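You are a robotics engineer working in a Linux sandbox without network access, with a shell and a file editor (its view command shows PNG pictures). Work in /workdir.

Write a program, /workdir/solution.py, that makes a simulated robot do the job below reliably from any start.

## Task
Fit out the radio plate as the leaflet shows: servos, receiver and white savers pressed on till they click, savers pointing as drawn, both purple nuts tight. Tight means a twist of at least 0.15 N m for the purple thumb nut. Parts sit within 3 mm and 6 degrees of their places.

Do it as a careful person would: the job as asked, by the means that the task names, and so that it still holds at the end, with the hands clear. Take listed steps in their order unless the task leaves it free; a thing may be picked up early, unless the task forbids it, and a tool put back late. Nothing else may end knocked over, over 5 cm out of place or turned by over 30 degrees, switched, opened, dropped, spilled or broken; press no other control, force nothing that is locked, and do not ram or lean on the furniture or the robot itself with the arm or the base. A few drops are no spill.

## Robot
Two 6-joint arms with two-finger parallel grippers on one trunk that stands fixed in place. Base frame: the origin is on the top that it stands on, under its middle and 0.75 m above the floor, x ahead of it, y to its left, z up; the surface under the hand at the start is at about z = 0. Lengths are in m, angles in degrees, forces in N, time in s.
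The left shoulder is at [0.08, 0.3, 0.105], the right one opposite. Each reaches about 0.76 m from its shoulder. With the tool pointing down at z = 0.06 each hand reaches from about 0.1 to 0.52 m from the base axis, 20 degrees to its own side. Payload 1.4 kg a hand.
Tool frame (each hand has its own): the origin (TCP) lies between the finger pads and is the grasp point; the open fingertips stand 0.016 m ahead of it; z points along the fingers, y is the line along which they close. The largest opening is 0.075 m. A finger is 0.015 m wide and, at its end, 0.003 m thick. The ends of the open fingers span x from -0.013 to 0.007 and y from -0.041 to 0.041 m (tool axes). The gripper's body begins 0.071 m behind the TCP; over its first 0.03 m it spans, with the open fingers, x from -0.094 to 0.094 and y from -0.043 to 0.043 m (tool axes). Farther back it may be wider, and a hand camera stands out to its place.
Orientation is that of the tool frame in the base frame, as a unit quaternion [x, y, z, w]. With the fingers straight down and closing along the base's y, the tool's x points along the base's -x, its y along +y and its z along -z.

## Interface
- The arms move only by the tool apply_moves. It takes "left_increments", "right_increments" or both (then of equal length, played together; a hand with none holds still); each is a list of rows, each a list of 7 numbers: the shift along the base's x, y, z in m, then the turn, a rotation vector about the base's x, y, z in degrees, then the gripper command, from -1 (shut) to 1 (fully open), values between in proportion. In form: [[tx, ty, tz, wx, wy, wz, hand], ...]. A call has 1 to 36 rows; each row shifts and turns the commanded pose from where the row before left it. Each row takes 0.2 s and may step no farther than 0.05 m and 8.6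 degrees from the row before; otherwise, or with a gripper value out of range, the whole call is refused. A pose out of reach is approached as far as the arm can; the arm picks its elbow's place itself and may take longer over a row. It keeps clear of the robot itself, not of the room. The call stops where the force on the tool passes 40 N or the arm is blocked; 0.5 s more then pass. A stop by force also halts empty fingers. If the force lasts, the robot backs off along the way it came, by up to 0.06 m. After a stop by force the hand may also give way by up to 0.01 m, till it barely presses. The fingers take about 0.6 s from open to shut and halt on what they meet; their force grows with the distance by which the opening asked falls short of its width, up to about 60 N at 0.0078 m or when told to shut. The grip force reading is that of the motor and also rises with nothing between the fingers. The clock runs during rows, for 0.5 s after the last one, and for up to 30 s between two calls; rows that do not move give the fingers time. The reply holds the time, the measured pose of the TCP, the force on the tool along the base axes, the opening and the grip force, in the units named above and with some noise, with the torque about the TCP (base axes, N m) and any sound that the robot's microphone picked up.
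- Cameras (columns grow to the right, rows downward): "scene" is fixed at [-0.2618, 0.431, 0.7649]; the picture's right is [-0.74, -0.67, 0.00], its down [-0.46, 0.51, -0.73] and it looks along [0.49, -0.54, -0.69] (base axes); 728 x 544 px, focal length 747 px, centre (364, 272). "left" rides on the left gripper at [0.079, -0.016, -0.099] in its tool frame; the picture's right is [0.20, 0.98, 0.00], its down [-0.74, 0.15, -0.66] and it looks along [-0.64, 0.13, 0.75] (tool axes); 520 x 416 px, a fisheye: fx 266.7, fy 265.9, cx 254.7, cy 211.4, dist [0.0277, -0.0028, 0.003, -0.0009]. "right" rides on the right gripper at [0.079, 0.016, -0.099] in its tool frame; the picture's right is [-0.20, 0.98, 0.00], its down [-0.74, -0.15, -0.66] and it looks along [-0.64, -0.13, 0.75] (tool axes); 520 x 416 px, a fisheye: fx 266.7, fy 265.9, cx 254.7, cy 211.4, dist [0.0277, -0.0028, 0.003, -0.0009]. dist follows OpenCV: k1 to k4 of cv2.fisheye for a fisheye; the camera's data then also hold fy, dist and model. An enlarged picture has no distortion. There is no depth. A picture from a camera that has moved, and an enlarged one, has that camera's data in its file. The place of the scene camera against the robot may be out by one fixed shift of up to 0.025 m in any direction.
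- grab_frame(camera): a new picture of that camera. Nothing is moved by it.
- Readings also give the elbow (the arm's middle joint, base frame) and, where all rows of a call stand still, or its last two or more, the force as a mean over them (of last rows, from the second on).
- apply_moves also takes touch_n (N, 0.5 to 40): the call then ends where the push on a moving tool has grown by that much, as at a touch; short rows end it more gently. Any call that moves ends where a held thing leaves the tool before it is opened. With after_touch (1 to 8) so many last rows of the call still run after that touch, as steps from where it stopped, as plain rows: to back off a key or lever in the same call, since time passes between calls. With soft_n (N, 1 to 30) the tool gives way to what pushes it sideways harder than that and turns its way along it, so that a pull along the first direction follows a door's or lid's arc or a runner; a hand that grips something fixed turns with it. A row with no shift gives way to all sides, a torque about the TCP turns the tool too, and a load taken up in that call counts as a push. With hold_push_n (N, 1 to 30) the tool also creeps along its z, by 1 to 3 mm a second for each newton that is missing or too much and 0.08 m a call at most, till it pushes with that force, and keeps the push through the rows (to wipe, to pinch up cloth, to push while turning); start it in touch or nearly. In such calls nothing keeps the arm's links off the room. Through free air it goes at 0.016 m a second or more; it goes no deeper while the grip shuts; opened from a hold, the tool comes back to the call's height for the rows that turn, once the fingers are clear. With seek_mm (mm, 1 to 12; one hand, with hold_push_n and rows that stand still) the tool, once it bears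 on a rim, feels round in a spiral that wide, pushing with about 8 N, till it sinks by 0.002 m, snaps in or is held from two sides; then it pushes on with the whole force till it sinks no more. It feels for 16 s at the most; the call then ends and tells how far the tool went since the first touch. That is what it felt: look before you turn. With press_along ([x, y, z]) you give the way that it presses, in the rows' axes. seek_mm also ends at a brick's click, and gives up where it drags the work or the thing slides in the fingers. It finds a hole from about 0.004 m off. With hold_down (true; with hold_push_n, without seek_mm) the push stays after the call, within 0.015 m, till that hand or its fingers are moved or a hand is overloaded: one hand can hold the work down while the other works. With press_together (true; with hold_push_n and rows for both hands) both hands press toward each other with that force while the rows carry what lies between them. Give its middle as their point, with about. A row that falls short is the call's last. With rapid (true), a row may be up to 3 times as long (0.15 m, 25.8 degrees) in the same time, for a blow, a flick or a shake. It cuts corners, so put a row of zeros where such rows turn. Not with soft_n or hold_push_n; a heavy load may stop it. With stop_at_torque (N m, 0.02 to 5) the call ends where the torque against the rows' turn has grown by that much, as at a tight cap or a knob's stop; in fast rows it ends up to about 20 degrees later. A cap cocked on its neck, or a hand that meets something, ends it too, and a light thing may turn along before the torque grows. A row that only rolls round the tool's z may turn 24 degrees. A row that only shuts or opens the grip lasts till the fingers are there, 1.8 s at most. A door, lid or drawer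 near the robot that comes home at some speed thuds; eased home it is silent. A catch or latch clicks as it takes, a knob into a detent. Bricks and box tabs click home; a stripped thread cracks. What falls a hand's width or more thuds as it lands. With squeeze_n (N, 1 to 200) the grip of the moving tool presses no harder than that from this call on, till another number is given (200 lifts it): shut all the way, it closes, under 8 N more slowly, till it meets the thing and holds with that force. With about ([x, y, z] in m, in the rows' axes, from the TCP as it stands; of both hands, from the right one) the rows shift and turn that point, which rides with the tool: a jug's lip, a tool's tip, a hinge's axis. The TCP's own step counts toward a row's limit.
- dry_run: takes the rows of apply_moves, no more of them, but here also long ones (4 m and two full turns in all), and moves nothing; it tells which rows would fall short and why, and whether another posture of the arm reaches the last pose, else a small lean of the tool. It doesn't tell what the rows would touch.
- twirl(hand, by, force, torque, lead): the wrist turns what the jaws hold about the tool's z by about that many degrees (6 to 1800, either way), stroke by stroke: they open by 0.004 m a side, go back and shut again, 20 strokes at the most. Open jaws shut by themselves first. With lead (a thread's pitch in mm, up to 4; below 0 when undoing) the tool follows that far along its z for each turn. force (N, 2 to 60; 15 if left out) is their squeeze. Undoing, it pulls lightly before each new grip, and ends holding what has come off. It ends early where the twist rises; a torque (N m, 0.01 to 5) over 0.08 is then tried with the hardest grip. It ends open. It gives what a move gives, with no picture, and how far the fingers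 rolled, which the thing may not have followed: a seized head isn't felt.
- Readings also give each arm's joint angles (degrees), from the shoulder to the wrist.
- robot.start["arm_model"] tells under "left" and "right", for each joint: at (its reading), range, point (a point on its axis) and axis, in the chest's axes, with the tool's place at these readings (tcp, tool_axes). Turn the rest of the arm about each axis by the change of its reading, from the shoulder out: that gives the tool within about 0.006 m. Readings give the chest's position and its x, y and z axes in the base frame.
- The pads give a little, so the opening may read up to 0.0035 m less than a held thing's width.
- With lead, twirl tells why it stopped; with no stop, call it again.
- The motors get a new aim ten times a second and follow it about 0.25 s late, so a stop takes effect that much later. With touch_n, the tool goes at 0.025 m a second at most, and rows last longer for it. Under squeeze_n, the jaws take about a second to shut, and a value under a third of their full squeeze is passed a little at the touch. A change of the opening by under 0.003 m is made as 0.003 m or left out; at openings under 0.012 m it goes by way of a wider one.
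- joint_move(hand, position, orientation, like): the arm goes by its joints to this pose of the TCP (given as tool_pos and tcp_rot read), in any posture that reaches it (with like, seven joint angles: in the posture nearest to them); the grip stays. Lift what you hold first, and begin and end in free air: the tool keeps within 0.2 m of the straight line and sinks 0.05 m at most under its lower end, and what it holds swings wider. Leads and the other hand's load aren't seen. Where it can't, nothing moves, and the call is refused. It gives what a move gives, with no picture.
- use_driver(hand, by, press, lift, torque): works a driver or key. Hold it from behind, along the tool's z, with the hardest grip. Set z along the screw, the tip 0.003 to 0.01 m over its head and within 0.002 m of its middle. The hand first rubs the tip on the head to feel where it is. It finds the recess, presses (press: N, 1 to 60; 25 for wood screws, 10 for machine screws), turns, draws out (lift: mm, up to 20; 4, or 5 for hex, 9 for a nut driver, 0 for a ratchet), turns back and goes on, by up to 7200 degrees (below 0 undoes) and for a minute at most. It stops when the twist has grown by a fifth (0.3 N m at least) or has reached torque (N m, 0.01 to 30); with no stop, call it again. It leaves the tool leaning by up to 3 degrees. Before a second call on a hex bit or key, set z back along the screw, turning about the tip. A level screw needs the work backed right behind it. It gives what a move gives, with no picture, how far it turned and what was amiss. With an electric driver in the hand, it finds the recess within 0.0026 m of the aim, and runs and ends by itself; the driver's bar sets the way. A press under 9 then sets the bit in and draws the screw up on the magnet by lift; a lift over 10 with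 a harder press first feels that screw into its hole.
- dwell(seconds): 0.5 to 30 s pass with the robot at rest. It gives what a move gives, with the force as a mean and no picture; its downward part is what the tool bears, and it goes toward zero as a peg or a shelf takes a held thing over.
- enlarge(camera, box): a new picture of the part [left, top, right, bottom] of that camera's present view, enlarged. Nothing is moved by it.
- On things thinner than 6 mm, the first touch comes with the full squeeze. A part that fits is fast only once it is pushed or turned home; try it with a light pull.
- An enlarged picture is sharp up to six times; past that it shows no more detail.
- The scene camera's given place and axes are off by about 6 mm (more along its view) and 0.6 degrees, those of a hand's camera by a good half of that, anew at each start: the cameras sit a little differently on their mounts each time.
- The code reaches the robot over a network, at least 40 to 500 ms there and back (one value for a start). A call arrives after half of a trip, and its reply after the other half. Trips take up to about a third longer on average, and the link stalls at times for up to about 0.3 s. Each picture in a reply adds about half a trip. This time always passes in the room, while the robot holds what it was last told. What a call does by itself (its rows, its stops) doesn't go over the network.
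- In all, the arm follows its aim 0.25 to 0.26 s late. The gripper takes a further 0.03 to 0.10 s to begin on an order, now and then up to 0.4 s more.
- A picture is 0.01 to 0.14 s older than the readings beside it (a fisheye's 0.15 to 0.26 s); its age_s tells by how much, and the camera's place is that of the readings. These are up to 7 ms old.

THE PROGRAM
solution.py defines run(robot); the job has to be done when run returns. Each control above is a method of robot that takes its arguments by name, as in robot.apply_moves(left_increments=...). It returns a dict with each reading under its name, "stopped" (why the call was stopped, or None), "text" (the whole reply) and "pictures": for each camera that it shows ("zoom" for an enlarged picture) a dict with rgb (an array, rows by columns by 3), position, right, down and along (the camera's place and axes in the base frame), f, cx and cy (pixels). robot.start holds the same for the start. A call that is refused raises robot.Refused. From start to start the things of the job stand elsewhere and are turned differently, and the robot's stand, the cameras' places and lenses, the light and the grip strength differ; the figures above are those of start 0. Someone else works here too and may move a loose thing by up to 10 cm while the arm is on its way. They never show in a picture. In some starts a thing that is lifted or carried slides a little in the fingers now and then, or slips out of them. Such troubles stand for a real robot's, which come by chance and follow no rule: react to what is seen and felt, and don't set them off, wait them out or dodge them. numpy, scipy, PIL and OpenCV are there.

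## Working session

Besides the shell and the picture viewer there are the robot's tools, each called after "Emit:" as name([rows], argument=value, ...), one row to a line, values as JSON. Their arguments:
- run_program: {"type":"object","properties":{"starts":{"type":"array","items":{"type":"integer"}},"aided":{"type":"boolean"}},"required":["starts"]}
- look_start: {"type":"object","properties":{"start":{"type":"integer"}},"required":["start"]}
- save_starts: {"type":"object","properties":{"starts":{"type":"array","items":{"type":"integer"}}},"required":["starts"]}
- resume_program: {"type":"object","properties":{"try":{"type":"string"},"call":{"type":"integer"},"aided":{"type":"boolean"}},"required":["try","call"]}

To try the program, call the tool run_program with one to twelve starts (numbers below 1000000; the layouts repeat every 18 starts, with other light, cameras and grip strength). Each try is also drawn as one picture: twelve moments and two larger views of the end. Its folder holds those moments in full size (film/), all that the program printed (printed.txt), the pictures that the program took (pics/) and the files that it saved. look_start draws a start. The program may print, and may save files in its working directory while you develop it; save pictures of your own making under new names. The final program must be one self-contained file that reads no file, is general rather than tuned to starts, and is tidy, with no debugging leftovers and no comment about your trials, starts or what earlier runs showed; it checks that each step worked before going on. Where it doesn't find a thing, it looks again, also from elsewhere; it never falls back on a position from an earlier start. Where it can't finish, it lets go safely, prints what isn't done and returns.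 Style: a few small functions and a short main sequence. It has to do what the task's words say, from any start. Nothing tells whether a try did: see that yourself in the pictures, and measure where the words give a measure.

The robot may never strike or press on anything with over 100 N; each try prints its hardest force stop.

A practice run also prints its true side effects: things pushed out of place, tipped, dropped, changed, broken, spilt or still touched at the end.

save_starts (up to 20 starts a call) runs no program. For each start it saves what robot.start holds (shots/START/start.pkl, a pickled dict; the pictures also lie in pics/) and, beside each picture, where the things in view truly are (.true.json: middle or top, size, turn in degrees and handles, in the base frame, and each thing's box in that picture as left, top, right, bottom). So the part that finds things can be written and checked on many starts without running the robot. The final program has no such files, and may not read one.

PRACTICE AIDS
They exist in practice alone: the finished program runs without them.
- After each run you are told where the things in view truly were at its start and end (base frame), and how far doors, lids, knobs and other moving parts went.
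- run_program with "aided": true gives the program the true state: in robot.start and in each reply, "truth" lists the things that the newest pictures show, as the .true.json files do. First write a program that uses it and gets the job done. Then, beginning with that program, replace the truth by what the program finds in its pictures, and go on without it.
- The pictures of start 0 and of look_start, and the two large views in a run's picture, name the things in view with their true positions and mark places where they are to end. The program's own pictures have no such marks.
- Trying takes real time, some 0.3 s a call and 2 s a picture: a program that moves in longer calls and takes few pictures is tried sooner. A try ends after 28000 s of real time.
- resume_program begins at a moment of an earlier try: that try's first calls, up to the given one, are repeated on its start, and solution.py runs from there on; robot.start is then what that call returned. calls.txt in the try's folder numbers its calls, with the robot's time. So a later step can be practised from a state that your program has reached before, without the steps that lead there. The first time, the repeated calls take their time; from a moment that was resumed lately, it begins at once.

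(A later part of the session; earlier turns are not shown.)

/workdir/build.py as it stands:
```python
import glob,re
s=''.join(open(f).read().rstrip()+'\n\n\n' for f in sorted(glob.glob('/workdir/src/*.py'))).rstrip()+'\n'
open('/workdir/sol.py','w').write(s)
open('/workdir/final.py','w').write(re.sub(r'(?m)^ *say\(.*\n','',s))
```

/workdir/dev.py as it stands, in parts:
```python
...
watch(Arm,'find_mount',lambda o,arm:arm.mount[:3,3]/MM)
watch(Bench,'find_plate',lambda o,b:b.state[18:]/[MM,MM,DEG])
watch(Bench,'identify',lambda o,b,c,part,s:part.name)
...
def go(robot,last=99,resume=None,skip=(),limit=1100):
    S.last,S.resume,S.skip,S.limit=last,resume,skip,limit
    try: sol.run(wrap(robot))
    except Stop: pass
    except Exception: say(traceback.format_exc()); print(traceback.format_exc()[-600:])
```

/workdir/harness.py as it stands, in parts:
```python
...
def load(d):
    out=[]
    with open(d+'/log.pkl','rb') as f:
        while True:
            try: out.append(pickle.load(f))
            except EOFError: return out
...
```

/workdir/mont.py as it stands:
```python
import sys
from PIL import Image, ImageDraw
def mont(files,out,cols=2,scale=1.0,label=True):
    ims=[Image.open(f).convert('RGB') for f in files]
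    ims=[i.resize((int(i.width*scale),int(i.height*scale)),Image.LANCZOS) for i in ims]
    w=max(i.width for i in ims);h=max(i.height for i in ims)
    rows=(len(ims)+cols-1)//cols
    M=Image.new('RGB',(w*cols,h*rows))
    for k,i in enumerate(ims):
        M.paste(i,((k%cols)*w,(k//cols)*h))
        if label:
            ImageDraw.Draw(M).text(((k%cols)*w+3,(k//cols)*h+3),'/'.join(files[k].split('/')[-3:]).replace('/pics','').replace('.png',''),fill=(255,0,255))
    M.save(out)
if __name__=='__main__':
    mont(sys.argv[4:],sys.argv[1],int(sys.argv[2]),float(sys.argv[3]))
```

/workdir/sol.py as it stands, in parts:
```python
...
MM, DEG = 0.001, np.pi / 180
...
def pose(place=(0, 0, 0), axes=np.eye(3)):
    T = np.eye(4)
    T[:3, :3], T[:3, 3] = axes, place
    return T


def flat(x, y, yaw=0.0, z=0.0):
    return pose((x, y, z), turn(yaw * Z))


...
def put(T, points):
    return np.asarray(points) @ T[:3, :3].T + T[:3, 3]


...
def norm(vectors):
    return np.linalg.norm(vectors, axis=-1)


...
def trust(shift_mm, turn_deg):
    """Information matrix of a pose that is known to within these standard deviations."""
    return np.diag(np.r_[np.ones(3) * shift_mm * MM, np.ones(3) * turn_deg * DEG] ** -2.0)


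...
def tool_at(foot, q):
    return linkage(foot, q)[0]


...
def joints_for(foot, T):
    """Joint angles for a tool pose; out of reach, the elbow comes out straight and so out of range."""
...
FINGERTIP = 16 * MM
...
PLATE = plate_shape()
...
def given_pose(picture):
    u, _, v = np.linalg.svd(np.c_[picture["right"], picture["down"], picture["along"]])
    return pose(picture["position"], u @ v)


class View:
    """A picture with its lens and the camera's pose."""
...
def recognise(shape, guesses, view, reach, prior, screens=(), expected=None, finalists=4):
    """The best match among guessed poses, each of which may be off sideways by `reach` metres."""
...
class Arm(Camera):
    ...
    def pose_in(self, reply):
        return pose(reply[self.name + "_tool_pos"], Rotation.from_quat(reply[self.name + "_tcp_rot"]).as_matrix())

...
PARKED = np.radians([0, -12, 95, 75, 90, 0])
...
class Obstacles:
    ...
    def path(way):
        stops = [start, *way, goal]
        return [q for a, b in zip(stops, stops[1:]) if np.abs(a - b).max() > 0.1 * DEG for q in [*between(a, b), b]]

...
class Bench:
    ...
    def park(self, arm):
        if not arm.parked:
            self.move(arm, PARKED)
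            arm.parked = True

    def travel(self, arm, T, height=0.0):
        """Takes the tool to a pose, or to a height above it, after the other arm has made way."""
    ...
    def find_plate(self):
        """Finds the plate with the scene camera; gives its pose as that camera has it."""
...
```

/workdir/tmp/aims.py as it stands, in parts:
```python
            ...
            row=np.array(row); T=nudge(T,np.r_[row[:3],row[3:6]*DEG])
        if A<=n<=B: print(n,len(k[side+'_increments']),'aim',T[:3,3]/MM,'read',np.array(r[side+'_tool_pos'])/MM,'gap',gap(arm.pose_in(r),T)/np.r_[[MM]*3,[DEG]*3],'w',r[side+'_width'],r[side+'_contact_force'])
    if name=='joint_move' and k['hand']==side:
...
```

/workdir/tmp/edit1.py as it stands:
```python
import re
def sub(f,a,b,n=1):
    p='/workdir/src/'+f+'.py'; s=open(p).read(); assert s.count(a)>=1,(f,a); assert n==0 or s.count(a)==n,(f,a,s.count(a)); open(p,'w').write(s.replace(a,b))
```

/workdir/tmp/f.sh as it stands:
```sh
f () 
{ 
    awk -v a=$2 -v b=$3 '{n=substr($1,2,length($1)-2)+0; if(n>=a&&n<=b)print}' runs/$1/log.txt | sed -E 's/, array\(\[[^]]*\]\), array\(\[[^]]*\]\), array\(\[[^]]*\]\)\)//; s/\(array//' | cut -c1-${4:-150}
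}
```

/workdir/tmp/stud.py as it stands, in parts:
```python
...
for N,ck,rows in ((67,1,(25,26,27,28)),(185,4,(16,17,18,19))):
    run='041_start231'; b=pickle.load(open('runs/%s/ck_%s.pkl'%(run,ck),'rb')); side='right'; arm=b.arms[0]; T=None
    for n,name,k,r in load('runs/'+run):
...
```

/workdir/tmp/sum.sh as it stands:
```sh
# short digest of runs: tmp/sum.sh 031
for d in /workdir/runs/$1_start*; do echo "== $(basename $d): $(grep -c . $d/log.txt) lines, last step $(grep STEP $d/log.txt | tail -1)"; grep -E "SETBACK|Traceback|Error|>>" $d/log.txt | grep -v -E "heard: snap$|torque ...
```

Emit:
save_starts(starts=[1040,1041,1042,1043,1044,1045,1046,1047,1048,1049,1050,1051,1052,1053,1054,1055,1056,1057,1058,1059])

```text
shots/1040: start.pkl, pics/000_scene.true.json, pics/000_right.true.json, pics/000_left.true.json
shots/1041: start.pkl, pics/000_scene.true.json, pics/000_right.true.json, pics/000_left.true.json
shots/1042: start.pkl, pics/000_scene.true.json, pics/000_right.true.json, pics/000_left.true.json
shots/1043: start.pkl, pics/000_scene.true.json, pics/000_right.true.json, pics/000_left.true.json
shots/1044: start.pkl, pics/000_scene.true.json, pics/000_right.true.json, pics/000_left.true.json
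shots/1045: start.pkl, pics/000_scene.true.json, pics/000_right.true.json, pics/000_left.true.json
shots/1046: start.pkl, pics/000_scene.true.json, pics/000_right.true.json, pics/000_left.true.json
shots/1047: start.pkl, pics/000_scene.true.json, pics/000_right.true.json, pics/000_left.true.json
shots/1048: start.pkl, pics/000_scene.true.json, pics/000_right.true.json, pics/000_left.true.json
shots/1049: start.pkl, pics/000_scene.true.json, pics/000_right.true.json, pics/000_left.true.json
shots/1050: start.pkl, pics/000_scene.true.json, pics/000_right.true.json, pics/000_left.true.json
shots/1051: start.pkl, pics/000_scene.true.json, pics/000_right.true.json, pics/000_left.true.json
shots/1052: start.pkl, pics/000_scene.true.json, pics/000_right.true.json, pics/000_left.true.json
shots/1053: start.pkl, pics/000_scene.true.json, pics/000_right.true.json, pics/000_left.true.json
shots/1054: start.pkl, pics/000_scene.true.json, pics/000_right.true.json, pics/000_left.true.json
shots/1055: start.pkl, pics/000_scene.true.json, pics/000_right.true.json, pics/000_left.true.json
shots/1056: start.pkl, pics/000_scene.true.json, pics/000_right.true.json, pics/000_left.true.json
shots/1057: start.pkl, pics/000_scene.true.json, pics/000_right.true.json, pics/000_left.true.json
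shots/1058: start.pkl, pics/000_scene.true.json, pics/000_right.true.json, pics/000_left.true.json
shots/1059: start.pkl, pics/000_scene.true.json, pics/000_right.true.json, pics/000_left.true.json
```

Emit:
save_starts(starts=[1060,1061,1062,1063,1064,1065,1066,1067,1068,1069,1070,1071,1072,1073,1074,1075,1076,1077,1078,1079])

```text
shots/1060: start.pkl, pics/000_scene.true.json, pics/000_right.true.json, pics/000_left.true.json
shots/1061: start.pkl, pics/000_scene.true.json, pics/000_right.true.json, pics/000_left.true.json
shots/1062: start.pkl, pics/000_scene.true.json, pics/000_right.true.json, pics/000_left.true.json
shots/1063: start.pkl, pics/000_scene.true.json, pics/000_right.true.json, pics/000_left.true.json
shots/1064: start.pkl, pics/000_scene.true.json, pics/000_right.true.json, pics/000_left.true.json
shots/1065: start.pkl, pics/000_scene.true.json, pics/000_right.true.json, pics/000_left.true.json
shots/1066: start.pkl, pics/000_scene.true.json, pics/000_right.true.json, pics/000_left.true.json
shots/1067: start.pkl, pics/000_scene.true.json, pics/000_right.true.json, pics/000_left.true.json
shots/1068: start.pkl, pics/000_scene.true.json, pics/000_right.true.json, pics/000_left.true.json
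shots/1069: start.pkl, pics/000_scene.true.json, pics/000_right.true.json, pics/000_left.true.json
shots/1070: start.pkl, pics/000_scene.true.json, pics/000_right.true.json, pics/000_left.true.json
shots/1071: start.pkl, pics/000_scene.true.json, pics/000_right.true.json, pics/000_left.true.json
shots/1072: start.pkl, pics/000_scene.true.json, pics/000_right.true.json, pics/000_left.true.json
shots/1073: start.pkl, pics/000_scene.true.json, pics/000_right.true.json, pics/000_left.true.json
shots/1074: start.pkl, pics/000_scene.true.json, pics/000_right.true.json, pics/000_left.true.json
shots/1075: start.pkl, pics/000_scene.true.json, pics/000_right.true.json, pics/000_left.true.json
shots/1076: start.pkl, pics/000_scene.true.json, pics/000_right.true.json, pics/000_left.true.json
shots/1077: start.pkl, pics/000_scene.true.json, pics/000_right.true.json, pics/000_left.true.json
shots/1078: start.pkl, pics/000_scene.true.json, pics/000_right.true.json, pics/000_left.true.json
shots/1079: start.pkl, pics/000_scene.true.json, pics/000_right.true.json, pics/000_left.true.json
```

Emit:
save_starts(starts=[1080,1081,1082,1083,1084,1085,1086,1087,1088,1089,1090,1091,1092,1093,1094,1095,1096,1097,1098,1099])

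```text
shots/1080: start.pkl, pics/000_scene.true.json, pics/000_right.true.json, pics/000_left.true.json
shots/1081: start.pkl, pics/000_scene.true.json, pics/000_right.true.json, pics/000_left.true.json
shots/1082: start.pkl, pics/000_scene.true.json, pics/000_right.true.json, pics/000_left.true.json
shots/1083: start.pkl, pics/000_scene.true.json, pics/000_right.true.json, pics/000_left.true.json
shots/1084: start.pkl, pics/000_scene.true.json, pics/000_right.true.json, pics/000_left.true.json
shots/1085: start.pkl, pics/000_scene.true.json, pics/000_right.true.json, pics/000_left.true.json
shots/1086: start.pkl, pics/000_scene.true.json, pics/000_right.true.json, pics/000_left.true.json
shots/1087: start.pkl, pics/000_scene.true.json, pics/000_right.true.json, pics/000_left.true.json
shots/1088: start.pkl, pics/000_scene.true.json, pics/000_right.true.json, pics/000_left.true.json
shots/1089: start.pkl, pics/000_scene.true.json, pics/000_right.true.json, pics/000_left.true.json
shots/1090: start.pkl, pics/000_scene.true.json, pics/000_right.true.json, pics/000_left.true.json
shots/1091: start.pkl, pics/000_scene.true.json, pics/000_right.true.json, pics/000_left.true.json
shots/1092: start.pkl, pics/000_scene.true.json, pics/000_right.true.json, pics/000_left.true.json
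shots/1093: start.pkl, pics/000_scene.true.json, pics/000_right.true.json, pics/000_left.true.json
shots/1094: start.pkl, pics/000_scene.true.json, pics/000_right.true.json, pics/000_left.true.json
shots/1095: start.pkl, pics/000_scene.true.json, pics/000_right.true.json, pics/000_left.true.json
shots/1096: start.pkl, pics/000_scene.true.json, pics/000_right.true.json, pics/000_left.true.json
shots/1097: start.pkl, pics/000_scene.true.json, pics/000_right.true.json, pics/000_left.true.json
shots/1098: start.pkl, pics/000_scene.true.json, pics/000_right.true.json, pics/000_left.true.json
shots/1099: start.pkl, pics/000_scene.true.json, pics/000_right.true.json, pics/000_left.true.json
```

```bash
cd /workdir; python3 -c "
import json;d=json.load(open('shots/1000/pics/000_scene.true.json'));print(type(d)); print(str(d)[:500])"; nproc
```

```text
<class 'dict'>
{'time_s': 0.0, 'things': [{'name': 'radio plate', 'centre': [0.204, -0.16, 0.045], 'size': [0.2, 0.096, 0.09], 'yaw': 8.0, 'tilt': 0, 'foot_top_z': [0.0, 0.09], 'box': [382, 285, 527, 412]}, {'name': 'orange battery pack', 'centre': [0.186, -0.293, 0.015], 'size': [0.029, 0.052, 0.029], 'yaw': 47.0, 'tilt': 0, 'foot_top_z': [0.0, 0.029], 'box': [516, 310, 539, 346]}, {'name': 'yellow battery bar', 'centre': [0.288, -0.328, 0.004], 'size': [0.018, 0.088, 0.008], 'yaw': -81.0, 'tilt': 0, 'foot_to
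2
```

```bash
cd /workdir && cat > tmp/coarse.py <<'E'
from sol import *; import sys,pickle,json
from multiprocessing import Pool
def one(s):
    st=pickle.load(open('shots/%d/start.pkl'%s,'rb')); pic=st['pictures']['scene']
    T=[t for t in json.load(open('shots/%d/pics/000_scene.true.json'%s))['things'] if t['name']=='radio plate']
    view=View(pic,given_pose(pic)); prior=trust(15,(1,1,8)); yaws=np.arange(0,360,10)*DEG
    M=sorted((recognise(PLATE,[flat(x,y,yaw) for yaw in yaws],view,0.085,prior,finalists=3) for x,y in product((0.12,0.27,0.42),np.arange(-0.4,0.4,0.15))),key=lambda m:-m.score*min(m.support,250))
    if not T: return '%d NOT IN VIEW cam %s'%(s,np.round(pic['position'],2))
    d=[norm(m.pose[:2,3]-T[0]['centre'][:2]) for m in M]; good=[k for k,x in enumerate(d) if x<0.06]; bad=[k for k,x in enumerate(d) if x>=0.09]
    return '%d rank %s true %.2f false %.2f d %d cam %s'%(s,good[0] if good else -1,M[good[0]].score if good else 0,M[bad[0]].score,min(d[good[0]] if good else 9,9)/MM,np.round(pic['position'],2))
if __name__=='__main__':
    with Pool(2) as p:
        for r in p.imap(one,range(int(sys.argv[1]),int(sys.argv[2]))): print(r,flush=True)
E
time ./py tmp/coarse.py 1000 1100 > tmp/coarse.txt; sort -k5 -n tmp/coarse.txt | head -14; grep -v "rank 0" tmp/coarse.txt; sort -k7 -n -r tmp/coarse.txt | head -3; awk '$9>25' tmp/coarse.txt | wc -l
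```

```text
1040 rank 4 true 0.32 false 0.47 d 7 cam [ 0.03 -0.39  1.29]
1013 rank 0 true 0.56 false 0.47 d 26 cam [-1.13  1.37  0.79]
1085 rank 0 true 0.61 false 0.39 d 20 cam [-0.24  0.46  0.6 ]
1041 rank 0 true 0.63 false 0.33 d 19 cam [-0.15  0.41  0.77]
1055 rank 0 true 0.64 false 0.38 d 13 cam [0.02 0.01 0.96]
1070 rank 0 true 0.64 false 0.36 d 14 cam [-0.11  0.35  0.9 ]
1072 rank 0 true 0.64 false 0.38 d 26 cam [-0.15  0.53  0.68]
1090 rank 0 true 0.64 false 0.38 d 11 cam [-0.18  0.52  0.68]
1000 rank 0 true 0.65 false 0.35 d 16 cam [-0.34  0.4   0.63]
1023 rank 0 true 0.65 false 0.42 d 17 cam [-0.28  0.51  1.1 ]
1031 rank 0 true 0.65 false 0.31 d 15 cam [-0.06  0.39  0.81]
1035 rank 0 true 0.65 false 0.33 d 8 cam [0.02 0.49 0.75]
1042 rank 0 true 0.65 false 0.43 d 3 cam [-0.38  0.65  0.92]
1087 rank 0 true 0.65 false 0.34 d 10 cam [-0.16  0.51  0.72]
1040 rank 4 true 0.32 false 0.47 d 7 cam [ 0.03 -0.39  1.29]
1056 rank 0 true 0.69 false 0.47 d 18 cam [-0.13  0.32  0.9 ]
1040 rank 4 true 0.32 false 0.47 d 7 cam [ 0.03 -0.39  1.29]
1013 rank 0 true 0.56 false 0.47 d 26 cam [-1.13  1.37  0.79]
6
real	3m4.792s
user	6m2.839s
sys	0m0.380s
```

```bash
cd /workdir/tmp && python3 - <<'E'
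from edit1 import sub
sub('g_bench','''    def find_plate(self):
        """Finds the plate with the scene camera; gives its pose as that camera has it."""
''','''    def find_plate(self):
        """Finds the plate with the scene camera, swinging the arms out of its view if need be."""
        for swing, arm in product((45, -15), self.arms):
            with suppress(Setback):
                return self.match_plate()
            arm.parked = False
            self.park(arm)
            self.travel(arm, tool_at(arm.foot, PARKED - [swing * DEG * arm.outward, 0, 0, 0, 0, 0]))
        return self.match_plate()

    def match_plate(self):
        """The plate's pose as the scene camera has it."""
''')
E
cd .. && sed -i "s/watch(Bench,'find_plate'/watch(Bench,'match_plate'/" dev.py && python3 build.py && cat > solution.py <<'E'
import sys; sys.path.insert(0,'/workdir')
import dev
def run(robot): dev.go(robot,limit=1500)
E
sort -t'[' -k2 -n tmp/coarse.txt | head -4; awk '{print $1,$(NF-2),$(NF-1),$NF}' tmp/coarse.txt | tr -d '[]' | awk '$3<0.0 || $3>0.9 || $4<0.5 || $4>1.2' | tr '\n' ';'
```

```text
1013 rank 0 true 0.56 false 0.47 d 26 cam [-1.13  1.37  0.79]
1003 rank 0 true 0.67 false 0.46 d 21 cam [-0.48  0.66  0.87]
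1015 rank 0 true 0.71 false 0.39 d 22 cam [-0.45  0.57  0.97]
1008 rank 0 true 0.70 false 0.39 d 23 cam [-0.4   0.53  1.09]
1001 -0.12 0.09 1.29;1013 -1.13 1.37 0.79;1016 0.36 0.9 ;1017 -0.21 0.53 0.49;1022 0.16 -0.21 0.99;1023 0.51 1.1 ;1025 0.06 1. ;1033 0.46 0.8 ;1040 0.03 -0.39 1.29;1045 0.41 0.8 ;1050 -0.06 -0.06 0.96;1053 -0.03 0.6 ;1056 0.32 0.9 ;1057 -0.08 -0.01 0.98;1070 0.35 0.9 ;1071 -0.04 0.6 ;1079 -0.06 0.26 1.28;1080 0.68 1. ;1085 0.46 0.6 ;1091 0.43 0.8 ;1094 -0.26 0.5 0.41;1096 0.42 0.7 ;1098 0.45 0.8 ;
```

Emit:
run_program(starts=[320,1040,1013,1001,1094,1022,1079,1017], aided=true)

```text
start 320: the program ran to its end; ended at 1442 s after 709 calls; force stops 0; side effects: none; picture: runs/055_start320/film.png
truly, at the start (base frame, m): radio plate middle [0.316, -0.188, 0.045], turned -81.0 degrees; orange battery pack middle [0.17, -0.206, 0.015], turned 44.0 degrees; yellow battery bar middle [0.33, -0.356, 0.004], turned -77.0 degrees; blue servo middle [0.479, -0.212, 0.01], turned -177.0 degrees; white servo saver middle [0.505, -0.069, 0.006], turned 107.0 degrees; red servo middle [0.434, -0.008, 0.01], turned -138.0 degrees; white servo saver middle [0.337, 0.053, 0.006], turned 18.0 degrees; green receiver middle [0.337, -0.032, 0.009], turned -82.0 degrees; purple thumb nut middle [0.408, -0.409, 0.008], turned 96.0 degrees; purple thumb nut middle [0.429, -0.299, 0.008], turned 96.0 degrees; intake trumpet middle [0.405, 0.275, 0.021], turned -90.0 degrees; intake trumpet middle [0.409, 0.223, 0.021], turned -90.0 degrees; brass thumb nut middle [0.47, 0.26, 0.008], turned -90.0 degrees; intake trumpet middle [0.405, 0.171, 0.021], turned -90.0 degrees; cylinder head middle [0.324, 0.2, 0.017], turned -90.0 degrees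; brass thumb nut middle [0.47, 0.195, 0.008], turned -90.0 degrees
truly, at the end (base frame, m): radio plate middle [0.316, -0.188, 0.045], turned -81.0 degrees; orange battery pack middle [0.326, -0.253, 0.057], turned 99.0 degrees; yellow battery bar middle [0.326, -0.253, 0.076], turned -81.0 degrees; blue servo middle [0.304, -0.115, 0.038], turned -82.0 degrees; white servo saver middle [0.286, -0.118, 0.062], turned -81.0 degrees; red servo middle [0.311, -0.159, 0.038], turned -81.0 degrees; white servo saver middle [0.293, -0.161, 0.062], turned -81.0 degrees; green receiver middle [0.318, -0.202, 0.052], turned -81.0 degrees; purple thumb nut middle [0.361, -0.248, 0.087], turned -179.0 degrees; purple thumb nut middle [0.291, -0.259, 0.087], turned 161.0 degrees; intake trumpet middle [0.405, 0.275, 0.021], turned -90.0 degrees; cylinder head middle [0.324, 0.2, 0.017], turned -90.0 degrees; intake trumpet middle [0.409, 0.223, 0.021], turned -90.0 degrees; engine crankcase middle [0.345, 0.42, 0.07], turned -90.0 degrees; intake trumpet middle [0.405, 0.171, 0.021], turned -90.0 degrees; brass thumb nut middle [0.47, 0.26, 0.008], turned -90.0 degrees
Setback with the steering servo: a move was cut short.
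The radio plate is fitted out.

start 1040: the program ran to its end; ended at 1422 s after 698 calls; force stops 0; side effects: none; picture: runs/055_start1040/film.png
truly, at the start (base frame, m): radio plate middle [0.316, -0.188, 0.045], turned -81.0 degrees; orange battery pack middle [0.17, -0.206, 0.015], turned 44.0 degrees; yellow battery bar middle [0.33, -0.356, 0.004], turned -77.0 degrees; blue servo middle [0.479, -0.212, 0.01], turned -177.0 degrees; white servo saver middle [0.505, -0.069, 0.006], turned 107.0 degrees; red servo middle [0.434, -0.008, 0.01], turned -138.0 degrees; white servo saver middle [0.337, 0.053, 0.006], turned 18.0 degrees; green receiver middle [0.337, -0.032, 0.009], turned -82.0 degrees; purple thumb nut middle [0.408, -0.409, 0.008], turned 96.0 degrees; purple thumb nut middle [0.429, -0.299, 0.008], turned 96.0 degrees; intake trumpet middle [0.405, 0.275, 0.021], turned -90.0 degrees; intake trumpet middle [0.409, 0.223, 0.021], turned -90.0 degrees; brass thumb nut middle [0.47, 0.26, 0.008], turned -90.0 degrees; intake trumpet middle [0.405, 0.171, 0.021], turned -90.0 degrees; cylinder head middle [0.324, 0.2, 0.017], turned -90.0 degrees; brass thumb nut middle [0.47, 0.195, 0.008], turned -90.0 degrees
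truly, at the end (base frame, m): radio plate middle [0.316, -0.188, 0.045], turned -81.0 degrees; orange battery pack middle [0.325, -0.253, 0.057], turned 99.0 degrees; yellow battery bar middle [0.325, -0.253, 0.076], turned -81.0 degrees; blue servo middle [0.304, -0.115, 0.038], turned -81.0 degrees; white servo saver middle [0.286, -0.118, 0.062], turned -81.0 degrees; red servo middle [0.311, -0.159, 0.038], turned -81.0 degrees; white servo saver middle [0.293, -0.161, 0.062], turned -82.0 degrees; green receiver middle [0.318, -0.202, 0.052], turned -81.0 degrees; purple thumb nut middle [0.361, -0.248, 0.087], turned 165.0 degrees; purple thumb nut middle [0.291, -0.259, 0.087], turned 149.0 degrees; intake trumpet middle [0.405, 0.275, 0.021], turned -90.0 degrees; cylinder head middle [0.324, 0.2, 0.017], turned -90.0 degrees; intake trumpet middle [0.409, 0.223, 0.021], turned -90.0 degrees; engine crankcase middle [0.345, 0.42, 0.07], turned -90.0 degrees; intake trumpet middle [0.405, 0.171, 0.021], turned -90.0 degrees; brass thumb nut middle [0.47, 0.26, 0.008], turned -90.0 degrees
Setback with the first nut: it does not lie as it did.
The radio plate is fitted out.

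start 1013: the program ran to its end; ended at 1792 s after 858 calls; force stops 0; side effects: none; picture: runs/055_start1013/film.png
truly, at the start (base frame, m): radio plate middle [0.36, -0.178, 0.045], turned -7.0 degrees; orange battery pack middle [0.259, 0.005, 0.015], turned 75.0 degrees; yellow battery bar middle [0.269, -0.325, 0.004], turned -80.0 degrees; blue servo middle [0.155, -0.254, 0.01], turned 55.0 degrees; white servo saver middle [0.508, 0.143, 0.006], turned -149.0 degrees; red servo middle [0.164, 0.027, 0.01], turned -117.0 degrees; white servo saver middle [0.269, 0.067, 0.006], turned -15.0 degrees; green receiver middle [0.412, 0.06, 0.009], turned 144.0 degrees; purple thumb nut middle [0.357, -0.321, 0.008], turned 139.0 degrees; purple thumb nut middle [0.381, -0.079, 0.008], turned -14.0 degrees; intake trumpet middle [0.355, 0.271, 0.021], turned -90.0 degrees; intake trumpet middle [0.359, 0.323, 0.021], turned -90.0 degrees; brass thumb nut middle [0.42, 0.295, 0.008], turned -90.0 degrees; intake trumpet middle [0.359, 0.219, 0.021], turned -90.0 degrees; brass thumb nut middle [0.42, 0.36, 0.008], turned -90.0 degrees; intake trumpet middle [0.355, 0.375, 0.021], turned -90.0 degrees
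truly, at the end (base frame, m): radio plate middle [0.36, -0.179, 0.045], turned -7.0 degrees; orange battery pack middle [0.425, -0.187, 0.057], turned 173.0 degrees; yellow battery bar middle [0.426, -0.186, 0.076], turned 173.0 degrees; blue servo middle [0.287, -0.17, 0.038], turned -7.0 degrees; white servo saver middle [0.328, -0.193, 0.062], turned -7.0 degrees; red servo middle [0.33, -0.175, 0.038], turned -7.0 degrees; white servo saver middle [0.285, -0.188, 0.062], turned -6.0 degrees; green receiver middle [0.374, -0.18, 0.052], turned -7.0 degrees; purple thumb nut middle [0.422, -0.221, 0.087], turned -133.0 degrees; purple thumb nut middle [0.43, -0.152, 0.087], turned -48.0 degrees; intake trumpet middle [0.355, 0.271, 0.021], turned -90.0 degrees; cylinder head middle [0.274, 0.3, 0.017], turned -90.0 degrees; intake trumpet middle [0.359, 0.323, 0.021], turned -90.0 degrees; intake trumpet middle [0.355, 0.375, 0.021], turned -90.0 degrees; intake trumpet middle [0.359, 0.219, 0.021], turned -90.0 degrees; brass thumb nut middle [0.42, 0.295, 0.008], turned -90.0 degrees
Setback with the steering servo: a move was cut short.
Setback with the steering servo: a move was cut short.
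Setback with the steering servo: a move was cut short.
Setback with the steering servo: a move was cut short.
Setback with the steering servo: it does not lie as it did.
The radio plate is fitted out.

start 1001: the program ran to its end; ended at 1672 s after 703 calls; force stops 0; side effects: none; picture: runs/055_start1001/film.png
truly, at the start (base frame, m): radio plate middle [0.254, -0.073, 0.045], turned -94.0 degrees; orange battery pack middle [0.352, -0.278, 0.015], turned 15.0 degrees; yellow battery bar middle [0.181, -0.223, 0.004], turned -60.0 degrees; blue servo middle [0.225, 0.177, 0.01], turned -145.0 degrees; white servo saver middle [0.163, -0.021, 0.006], turned 148.0 degrees; red servo middle [0.382, -0.015, 0.01], turned 115.0 degrees; white servo saver middle [0.397, 0.045, 0.006], turned -74.0 degrees; green receiver middle [0.463, 0.214, 0.009], turned -150.0 degrees; purple thumb nut middle [0.285, -0.225, 0.008], turned 158.0 degrees; purple thumb nut middle [0.405, -0.089, 0.008], turned 50.0 degrees; intake trumpet middle [0.355, 0.271, 0.021], turned -90.0 degrees; intake trumpet middle [0.359, 0.323, 0.021], turned -90.0 degrees; brass thumb nut middle [0.42, 0.295, 0.008], turned -90.0 degrees; intake trumpet middle [0.359, 0.219, 0.021], turned -90.0 degrees; brass thumb nut middle [0.42, 0.36, 0.008], turned -90.0 degrees; intake trumpet middle [0.355, 0.375, 0.021], turned -90.0 degrees
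truly, at the end (base frame, m): radio plate middle [0.254, -0.073, 0.045], turned -94.0 degrees; orange battery pack middle [0.249, -0.139, 0.057], turned -94.0 degrees; yellow battery bar middle [0.249, -0.139, 0.076], turned -95.0 degrees; blue servo middle [0.26, 0.001, 0.038], turned -94.0 degrees; white servo saver middle [0.238, -0.042, 0.062], turned -94.0 degrees; red servo middle [0.256, -0.043, 0.038], turned -94.0 degrees; white servo saver middle [0.241, 0.002, 0.062], turned -95.0 degrees; green receiver middle [0.253, -0.087, 0.052], turned -94.0 degrees; purple thumb nut middle [0.284, -0.142, 0.087], turned -98.0 degrees; purple thumb nut middle [0.214, -0.136, 0.087], turned 40.0 degrees; cylinder head middle [0.274, 0.3, 0.017], turned -90.0 degrees; intake trumpet middle [0.359, 0.323, 0.021], turned -90.0 degrees; intake trumpet middle [0.355, 0.271, 0.021], turned -90.0 degrees; intake trumpet middle [0.359, 0.219, 0.021], turned -90.0 degrees; brass thumb nut middle [0.42, 0.295, 0.008], turned -90.0 degrees; engine crankcase middle [0.295, 0.52, 0.07], turned -90.0 degrees
Setback with the first nut: it does not lie as it did.
The radio plate is fitted out.

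start 1094: the program ran to its end; ended at 1351 s after 657 calls; force stops 0; side effects: none; picture: runs/055_start1094/film.png
truly, at the start (base frame, m): radio plate middle [0.316, -0.188, 0.045], turned -81.0 degrees; orange battery pack middle [0.17, -0.206, 0.015], turned 44.0 degrees; yellow battery bar middle [0.33, -0.356, 0.004], turned -77.0 degrees; blue servo middle [0.479, -0.212, 0.01], turned -177.0 degrees; white servo saver middle [0.505, -0.069, 0.006], turned 107.0 degrees; red servo middle [0.434, -0.008, 0.01], turned -138.0 degrees; white servo saver middle [0.337, 0.053, 0.006], turned 18.0 degrees; green receiver middle [0.337, -0.032, 0.009], turned -82.0 degrees; purple thumb nut middle [0.408, -0.409, 0.008], turned 96.0 degrees; purple thumb nut middle [0.429, -0.299, 0.008], turned 96.0 degrees; intake trumpet middle [0.405, 0.275, 0.021], turned -90.0 degrees; intake trumpet middle [0.409, 0.223, 0.021], turned -90.0 degrees; brass thumb nut middle [0.47, 0.26, 0.008], turned -90.0 degrees; intake trumpet middle [0.405, 0.171, 0.021], turned -90.0 degrees; cylinder head middle [0.324, 0.2, 0.017], turned -90.0 degrees; brass thumb nut middle [0.47, 0.195, 0.008], turned -90.0 degrees
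truly, at the end (base frame, m): radio plate middle [0.316, -0.188, 0.045], turned -81.0 degrees; orange battery pack middle [0.325, -0.253, 0.057], turned 99.0 degrees; yellow battery bar middle [0.325, -0.253, 0.076], turned -82.0 degrees; blue servo middle [0.304, -0.115, 0.038], turned -82.0 degrees; white servo saver middle [0.293, -0.161, 0.062], turned -81.0 degrees; red servo middle [0.311, -0.159, 0.038], turned -81.0 degrees; white servo saver middle [0.286, -0.118, 0.062], turned -82.0 degrees; green receiver middle [0.318, -0.202, 0.052], turned -81.0 degrees; purple thumb nut middle [0.291, -0.259, 0.087], turned 163.0 degrees; purple thumb nut middle [0.36, -0.248, 0.087], turned -158.0 degrees; intake trumpet middle [0.405, 0.275, 0.021], turned -90.0 degrees; intake trumpet middle [0.409, 0.223, 0.021], turned -90.0 degrees; brass thumb nut middle [0.47, 0.26, 0.008], turned -90.0 degrees; intake trumpet middle [0.405, 0.171, 0.021], turned -90.0 degrees; cylinder head middle [0.324, 0.2, 0.017], turned -90.0 degrees; brass thumb nut middle [0.47, 0.195, 0.008], turned -90.0 degrees
The radio plate is fitted out.

start 1022: the program ran to its end; ended at 1514 s after 666 calls; force stops 1, the hardest at 40 N; side effects: none; picture: runs/055_start1022/film.png
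truly, at the start (base frame, m): radio plate middle [0.316, -0.188, 0.045], turned -81.0 degrees; orange battery pack middle [0.17, -0.206, 0.015], turned 44.0 degrees; yellow battery bar middle [0.33, -0.356, 0.004], turned -77.0 degrees; blue servo middle [0.479, -0.212, 0.01], turned -177.0 degrees; white servo saver middle [0.505, -0.069, 0.006], turned 107.0 degrees; red servo middle [0.434, -0.008, 0.01], turned -138.0 degrees; white servo saver middle [0.337, 0.053, 0.006], turned 18.0 degrees; green receiver middle [0.337, -0.032, 0.009], turned -82.0 degrees; purple thumb nut middle [0.408, -0.409, 0.008], turned 96.0 degrees; purple thumb nut middle [0.429, -0.299, 0.008], turned 96.0 degrees; intake trumpet middle [0.405, 0.275, 0.021], turned -90.0 degrees; intake trumpet middle [0.409, 0.223, 0.021], turned -90.0 degrees; brass thumb nut middle [0.47, 0.26, 0.008], turned -90.0 degrees; intake trumpet middle [0.405, 0.171, 0.021], turned -90.0 degrees; cylinder head middle [0.324, 0.2, 0.017], turned -90.0 degrees; brass thumb nut middle [0.47, 0.195, 0.008], turned -90.0 degrees
truly, at the end (base frame, m): radio plate middle [0.316, -0.188, 0.045], turned -81.0 degrees; orange battery pack middle [0.325, -0.253, 0.057], turned 99.0 degrees; yellow battery bar middle [0.325, -0.253, 0.076], turned -81.0 degrees; blue servo middle [0.304, -0.115, 0.038], turned -81.0 degrees; white servo saver middle [0.293, -0.161, 0.062], turned -81.0 degrees; red servo middle [0.311, -0.159, 0.038], turned -82.0 degrees; white servo saver middle [0.286, -0.118, 0.062], turned -81.0 degrees; green receiver middle [0.318, -0.202, 0.052], turned -81.0 degrees; purple thumb nut middle [0.291, -0.259, 0.087], turned 176.0 degrees; purple thumb nut middle [0.36, -0.248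, 0.087], turned 148.0 degrees; intake trumpet middle [0.405, 0.275, 0.021], turned -90.0 degrees; cylinder head middle [0.324, 0.2, 0.017], turned -90.0 degrees; intake trumpet middle [0.409, 0.223, 0.021], turned -90.0 degrees; engine crankcase middle [0.345, 0.42, 0.07], turned -90.0 degrees; intake trumpet middle [0.405, 0.171, 0.021], turned -90.0 degrees; brass thumb nut middle [0.47, 0.26, 0.008], turned -90.0 degrees
The radio plate is fitted out.

start 1079: the program ran to its end; ended at 1533 s after 713 calls; force stops 1, the hardest at 40 N; side effects: none; picture: runs/055_start1079/film.png
truly, at the start (base frame, m): radio plate middle [0.27, -0.19, 0.045], turned -174.0 degrees; orange battery pack middle [0.472, -0.268, 0.015], turned 115.0 degrees; yellow battery bar middle [0.253, -0.351, 0.004], turned -115.0 degrees; blue servo middle [0.426, -0.033, 0.01], turned 11.0 degrees; white servo saver middle [0.298, 0.073, 0.006], turned 1.0 degrees; red servo middle [0.126, 0.086, 0.01], turned -54.0 degrees; white servo saver middle [0.248, 0.103, 0.006], turned -67.0 degrees; green receiver middle [0.412, -0.095, 0.009], turned 121.0 degrees; purple thumb nut middle [0.409, -0.16, 0.008], turned -119.0 degrees; purple thumb nut middle [0.46, -0.327, 0.008], turned -164.0 degrees; intake trumpet middle [0.409, 0.273, 0.021], turned -90.0 degrees; intake trumpet middle [0.405, 0.325, 0.021], turned -90.0 degrees; intake trumpet middle [0.405, 0.221, 0.021], turned -90.0 degrees; brass thumb nut middle [0.47, 0.31, 0.008], turned -90.0 degrees; cylinder head middle [0.324, 0.25, 0.017], turned -90.0 degrees; brass thumb nut middle [0.47, 0.245, 0.008], turned -90.0 degrees
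truly, at the end (base frame, m): radio plate middle [0.27, -0.191, 0.045], turned -173.0 degrees; orange battery pack middle [0.205, -0.199, 0.057], turned -173.0 degrees; yellow battery bar middle [0.204, -0.199, 0.076], turned 7.0 degrees; blue servo middle [0.343, -0.182, 0.038], turned -173.0 degrees; white servo saver middle [0.298, -0.169, 0.062], turned -173.0 degrees; red servo middle [0.3, -0.187, 0.038], turned -173.0 degrees; white servo saver middle [0.341, -0.164, 0.062], turned -173.0 degrees; green receiver middle [0.256, -0.193, 0.052], turned -173.0 degrees; purple thumb nut middle [0.209, -0.234, 0.087], turned 10.0 degrees; purple thumb nut middle [0.2, -0.165, 0.087], turned -66.0 degrees; intake trumpet middle [0.409, 0.273, 0.021], turned -90.0 degrees; intake trumpet middle [0.405, 0.325, 0.021], turned -90.0 degrees; intake trumpet middle [0.405, 0.221, 0.021], turned -90.0 degrees; brass thumb nut middle [0.47, 0.31, 0.008], turned -90.0 degrees; cylinder head middle [0.324, 0.25, 0.017], turned -90.0 degrees; brass thumb nut middle [0.47, 0.245, 0.008], turned -90.0 degrees
Setback with the battery bar: the grasp missed.
The radio plate is fitted out.

start 1017: the program ran to its end; ended at 1338 s after 643 calls; force stops 0; side effects: none; picture: runs/055_start1017/film.png
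truly, at the start (base frame, m): radio plate middle [0.321, -0.248, 0.045], turned 177.0 degrees; orange battery pack middle [0.468, -0.401, 0.015], turned -6.0 degrees; yellow battery bar middle [0.364, -0.362, 0.004], turned -114.0 degrees; blue servo middle [0.092, -0.091, 0.01], turned -25.0 degrees; white servo saver middle [0.498, -0.144, 0.006], turned -166.0 degrees; red servo middle [0.504, 0.067, 0.01], turned 0.0 degrees; white servo saver middle [0.414, -0.041, 0.006], turned 81.0 degrees; green receiver middle [0.427, -0.127, 0.009], turned -101.0 degrees; purple thumb nut middle [0.503, -0.274, 0.008], turned -144.0 degrees; purple thumb nut middle [0.397, -0.473, 0.008], turned 168.0 degrees; intake trumpet middle [0.405, 0.225, 0.021], turned -90.0 degrees; camshaft middle [0.45, 0.37, 0.019], turned -90.0 degrees; engine crankcase middle [0.345, 0.37, 0.07], turned -90.0 degrees; crankshaft middle [0.487, 0.369, 0.025], turned -90.0 degrees; brass thumb nut middle [0.47, 0.21, 0.008], turned -90.0 degrees; intake trumpet middle [0.409, 0.173, 0.021], turned -90.0 degrees
truly, at the end (base frame, m): radio plate middle [0.32, -0.247, 0.045], turned 177.0 degrees; orange battery pack middle [0.254, -0.244, 0.057], turned -3.0 degrees; yellow battery bar middle [0.254, -0.244, 0.076], turned -3.0 degrees; blue servo middle [0.394, -0.252, 0.038], turned 176.0 degrees; white servo saver middle [0.351, -0.231, 0.062], turned 176.0 degrees; red servo middle [0.35, -0.249, 0.038], turned 176.0 degrees; white servo saver middle [0.395, -0.234, 0.062], turned 176.0 degrees; green receiver middle [0.306, -0.247, 0.052], turned 176.0 degrees; purple thumb nut middle [0.252, -0.278, 0.087], turned -151.0 degrees; purple thumb nut middle [0.257, -0.208, 0.087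], turned -140.0 degrees; intake trumpet middle [0.405, 0.225, 0.021], turned -90.0 degrees; camshaft middle [0.45, 0.37, 0.019], turned -90.0 degrees; engine crankcase middle [0.345, 0.37, 0.07], turned -90.0 degrees; crankshaft middle [0.487, 0.369, 0.025], turned -90.0 degrees; brass thumb nut middle [0.47, 0.21, 0.008], turned -90.0 degrees; intake trumpet middle [0.409, 0.173, 0.021], turned -90.0 degrees
The radio plate is fitted out.
```

```bash
cd /workdir; bash tmp/sum.sh 055 200 10; . tmp/f.sh; for s in 1022 1079; do n=$(grep -m1 "force\|Force" runs/055_start$s/log.txt | sed -E 's/^\[([0-9]+)\].*/\1/'); echo "== $s $n"; f 055_start$s $((n-22)) $((n+16)) 170 | grep -v "see_"; done
```

```text
== 055_start1001: 415 lines, last step [667] STEP 11 t 1592.5
[293] SETBACK it does not lie as it did
== 055_start1013: 518 lines, last step [805] STEP 11 t 1673.2
[119]   >>  left hand out of reach, approached as far as the arm can: row 19 (row 19: the arm would meet the other arm; short by 0.006 m and 1.0 degrees)
[120] SETBACK a move was cut short
[124]   >>  left hand out of reach, approached as far as the arm can: row 3 (row 3: the arm would meet the other arm; short by 0.004 m and 0.0 degrees)
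[130]   >>  left hand out of reach, approached as far as the arm can: row 19 (row 19: the arm would meet the other arm; short by 0.039 m and 7.0 degrees)
[131] SETBACK a move was cut short
[135]   >>  left hand out of reach, approached as far as the arm can: row 3 (row 3: the arm would meet the other arm; short by 0.005 m and 0.0 degrees)
[139]   >>  left hand out of reach, approached as far as the arm can: row 19 (row 19: the arm would meet the other arm; short by 0.043 m and 8.0 degrees)
[140] SETBACK a move was cut short
[144]   >>  left hand out of reach, approached as far as the arm can: row 3 (row 3: the arm would meet the other arm; short by 0.003 m and 0.0 degrees)
[148]   >>  left hand out of reach, approached as far as the arm can: row 18 (row 18: the arm would meet the other arm; short by 0.013 m and 2.0 degrees)
== 055_start1017: 415 lines, last step [607] STEP 11 t 1268.1
[250]   >>  stopped in row 4 (right hand): the held thing left the tool
== 055_start1022: 418 lines, last step [634] STEP 11 t 1444.7
[642]   >>  stopped in row 1 (right hand): the force on the tool passed its limit at 40 N (the readings are from after the stop)
== 055_start1040: 455 lines, last step [666] STEP 11 t 1354.2
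[296] SETBACK it does not lie as it did
== 055_start1079: 426 lines, last step [674] STEP 11 t 1448.8
[269]   >>  stopped in row 1 (right hand): the force on the tool passed its limit at 40 N (the readings are from after the stop)
[270] SETBACK the grasp missed
== 055_start1094: 425 lines, last step [630] STEP 11 t 1294.0
== 055_start320: 445 lines, last step [676] STEP 11 t 1377.8
[87]   >>  stopped in row 5 (right hand): the held thing left the tool
[88] SETBACK a move was cut short
== 1022 642
[622] OFF white sa [ 2.2 -0.3  8.7  1.2  0.9 -0.2] F [0.6, -0.5, 1.9] de 0.0
[625] OFF white sa [-0.4  0.1  8.8 -0.1  0.3  0.3] F [0.7, -0.2, 2.0] de 0.0
[628] OFF white sa [ 0.  -0.3  3.  -0.2  0.   0.3] F [1.1, 0.1, 6.1] de 0.0
[630]   >> apply_moves heard: snap
[630] press 12 [ 0.3  0.1 -1.  -0.  -0.3 -0.3] [2.4, 1.0, 11.1]
[634] placed [-0.1 -0.1  2.3  0.4  0.4  0. ] 1.227792827820445
[634] CHECKPOINT 10
[634] STEP 11 t 1444.7
[635] PLAN white saver right 0 [0. 0.] None
[637] loose white saver 0.66 0.66 [ 0.  0.  0. -0. -0.  0.]
[640] lower -3.0155776688953613
[641] lower 1.6505199607027425
[642]   >> apply_moves stopped in row 1 (right hand): the force on the tool passed its limit at 40 N (the readings are from after the stop); the commanded pose is now the
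[645] too deep -0.2
[648] OFF white sa [-0.6  0.7 45.7  0.   0.9  0.9] F [3.2, 2.4, 1.7] de 0.0
[653] OFF white sa [-0.1 -1.   8.4 -0.4 -0.1 -0. ] F [0.6, -1.2, 1.4] de 0.0
[656] OFF white sa [0.  0.6 8.9 0.1 0.3 0.1] F [1.1, -1.0, 1.8] de 0.0
== 1079 269
[248] OFF orange b [ 0.1  0.1 11.7  0.  -0.1  0.3] F [1.0, -0.6, 1.2] de 0.0
[251] OFF orange b [ 0.2 -0.1  2.5 -0.  -0.1  0.2] F [1.7, -1.3, 0.6] de 0.0
[253] press 4 [-0.  -0.3 -0.2 -0.4 -0.1  0.1] [-0.5, -1.3, 6.9]
[255] OFF orange b [ 0.2  0.4 -0.5  0.8  0.1  0.4] F [-0.5, -1.3, 6.9] de 0.0
[259] placed [-0.3 -1.4  0.2 -1.   0.4 -0.2] 1.2385457016411408
[259] CHECKPOINT 5
[259] STEP 6 t 471.7
[260] PLAN yellow bar right -12 [0. 0.] None
[262] loose yellow bar 0.66 0.32 [-4.8  0.6  3.9  0.2 -0.1  4.3]
[266] lower -3.627281607907387
[267] lower -3.2964514414936947
[268] lower -2.4422949845301494
[269]   >> apply_moves stopped in row 1 (right hand): the force on the tool passed its limit at 40 N (the readings are from after the stop); the commanded pose is now the
[270] SETBACK the grasp missed
[276] PLAN yellow bar right -12 [0. 0.] None
[278] loose yellow bar 0.68 0.33 [ 3.1  0.3 -1.9  0.6  0.8 -3.2]
[281] lower -0.6578206839369417
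[284] too deep -0.9
```

```bash
cd /workdir && cat > tmp/fz.py <<'E'
from sol import *; from harness import load; import sys,pickle
np.set_printoptions(precision=1,suppress=True,linewidth=220)
run=sys.argv[1]; side=sys.argv[5] if len(sys.argv)>5 else 'right'; b=pickle.load(open('runs/%s/ck_%s.pkl'%(run,sys.argv[4]),'rb'))
arm=[a for a in b.arms if a.name==side][0]
for n,name,k,r in load('runs/'+run):
    if int(sys.argv[2])<=n<=int(sys.argv[3]):
        if side+'_tool_pos' in r:
            q=joints_for(arm.given_foot,arm.pose_in(r))+arm.offsets; T=tool_at(arm.foot,q)
            print(n,name[:5],'tip',put(T,FINGERTIP*Z)/MM,'z',T[:3,2]*100,'y',T[:3,1]*100,'w %.1f'%(r[side+'_width']/MM),'grip',r[side+'_finger_force'],'F',r[side+'_contact_force'],'M',r[side+'_moment'])
        for t in r.get('truth',[]):
            if t['name'].startswith(tuple(sys.argv[6].split(','))): print('      ',n,t['name'],t['centre'],t['yaw'],t['tilt'])
E
./py tmp/fz.py 055_start1022 636 645 10 right white | uniq -f1; echo; ./py tmp/fz.py 055_start1079 261 270 5 right yellow | uniq -f1; cd runs; python3 ../mont.py ../tmp/m.png 4 0.7 055_start1022/ov/0637* 055_start1022/ov/0645* 055_start1079/ov/0262* 055_start1079/ov/0278*
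```

```text
636 apply tip [499.4 -73.5  36.2] z [   0.2   -0.8 -100. ] y [100.    2.7   0.1] w 30.8 grip 0.1 F [-6.6, -3.5, -1.3] M [-0.03, -0.07, 0.08]
       636 white servo saver [0.505, -0.069, 0.006] 107.0 0
       636 white servo saver [0.286, -0.118, 0.062] -81.0 0
       637 white servo saver [0.505, -0.069, 0.006] 107.0 0
       637 white servo saver [0.286, -0.118, 0.062] -81.0 0
638 apply tip [497.4 -71.7  16.3] z [  -0.4   -0.5 -100. ] y [100.    2.4  -0.4] w 30.8 grip 0.1 F [-1.3, -0.6, 0.1] M [0.05, 0.1, -0.02]
       638 white servo saver [0.505, -0.069, 0.006] 107.0 0
       638 white servo saver [0.286, -0.118, 0.062] -81.0 0
639 apply tip [498.1 -70.9  22.5] z [   0.2   -0.2 -100. ] y [100.    3.    0.2] w 30.8 grip 0.0 F [0.4, 0.5, 1.8] M [0.03, 0.05, 0.05]
       639 white servo saver [0.505, -0.069, 0.006] 107.0 0
       639 white servo saver [0.286, -0.118, 0.062] -81.0 0
640 apply tip [499.4 -69.6   9.6] z [   0.5    0.1 -100. ] y [100.    3.    0.5] w 30.8 grip 0.0 F [0.6, 0.0, 2.4] M [0.0, 0.03, 0.03]
       640 white servo saver [0.505, -0.069, 0.006] 107.0 0
       640 white servo saver [0.286, -0.118, 0.062] -81.0 0
641 apply tip [498.3 -70.8   5. ] z [   0.     0.2 -100. ] y [100.    2.7   0. ] w 30.8 grip 0.0 F [4.7, 0.7, 7.6] M [-0.08, -0.09, 0.02]
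       641 white servo saver [0.505, -0.069, 0.006] 107.0 0
       641 white servo saver [0.286, -0.118, 0.062] -81.0 0
642 apply tip [500.8 -69.8   6.9] z [   1.     0.9 -100. ] y [100.    2.4   1.1] w 21.7 grip 7.0 F [0.0, -0.8, 0.2] M [-0.03, 0.01, 0.01]
       642 white servo saver [0.507, -0.067, 0.006] 111.0 0
       642 white servo saver [0.286, -0.118, 0.062] -81.0 0
643 joint tip [500.9 -70.    7. ] z [   1.     0.9 -100. ] y [100.    2.4   1.1] w 14.7 grip 1.3 F [0.7, -0.3, 0.2] M [0.0, -0.03, 0.0]
       643 white servo saver [0.507, -0.067, 0.006] 111.0 0
       643 white servo saver [0.286, -0.118, 0.062] -81.0 0
644 apply tip [499.7 -70.7  34.6] z [   0.8    0.6 -100. ] y [100.    2.5   0.8] w 13.6 grip 45.8 F [-3.0, -1.4, -2.5] M [0.05, -0.06, 0.02]
       644 white servo saver [0.506, -0.068, 0.033] 111.0 0
       644 white servo saver [0.286, -0.118, 0.062] -81.0 0
       645 white servo saver [0.506, -0.068, 0.033] 111.0 0
       645 white servo saver [0.286, -0.118, 0.062] -81.0 0

261 apply tip [ 254.6 -347.7   33.3] z [ 18.6  -9.6 -97.8] y [42.  90.7 -1. ] w 33.2 grip 0.0 F [3.7, 0.9, 1.0] M [0.01, 0.02, 0.07]
       261 yellow battery bar [0.253, -0.351, 0.004] -115.0 0
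263 apply tip [ 259.2 -355.    13.4] z [ 18.3  -9.8 -97.8] y [42.8 90.4 -1. ] w 33.2 grip 0.0 F [-1.2, -1.7, 1.9] M [0.06, 0.06, 0.04]
       263 yellow battery bar [0.253, -0.351, 0.004] -115.0 0
264 apply tip [ 258.5 -353.8   12.4] z [ 18.6  -9.4 -97.8] y [42.7 90.4 -0.6] w 33.2 grip 0.0 F [0.1, -0.9, 2.0] M [0.08, 0.07, 0.09]
       264 yellow battery bar [0.253, -0.351, 0.004] -115.0 0
265 apply tip [ 259.5 -356.1   14.2] z [ 19.   -8.6 -97.8] y [42.8 90.4  0.4] w 33.2 grip 0.1 F [-0.4, -2.5, 1.9] M [0.05, 0.03, 0.04]
       265 yellow battery bar [0.253, -0.351, 0.004] -115.0 0
266 apply tip [ 257.3 -355.5    2.4] z [ 18.6  -8.5 -97.9] y [42.8 90.4  0.3] w 33.2 grip 0.0 F [-0.9, -0.3, 11.3] M [-0.09, 0.12, 0.04]
       266 yellow battery bar [0.253, -0.351, 0.004] -115.0 0
267 apply tip [ 257.3 -355.5    2.1] z [ 18.4  -9.4 -97.8] y [42.7 90.4 -0.7] w 33.2 grip 0.1 F [-3.2, 0.8, 18.4] M [-0.22, 0.11, 0.03]
       267 yellow battery bar [0.253, -0.351, 0.004] -115.0 0
268 apply tip [ 257.1 -355.2    1.2] z [ 17.9  -8.9 -98. ] y [42.7 90.4 -0.5] w 33.2 grip 0.1 F [-2.5, 1.0, 24.9] M [-0.18, 0.21, -0.14]
       268 yellow battery bar [0.253, -0.351, 0.004] -115.0 0
269 apply tip [ 258.9 -354.3    2.8] z [ 19.2  -8.6 -97.8] y [42.6 90.5  0.4] w 25.9 grip 0.1 F [1.3, -0.5, 3.0] M [-0.09, 0.05, 0.0]
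       269 yellow battery bar [0.252, -0.354, 0.004] -115.0 0
270 joint tip [ 258.9 -354.1    2.9] z [ 19.1  -8.6 -97.8] y [42.8 90.4  0.5] w 25.9 grip 0.0 F [-0.3, 0.0, 1.0] M [-0.06, -0.03, -0.02]
       270 yellow battery bar [0.252, -0.354, 0.004] -115.0 0
```

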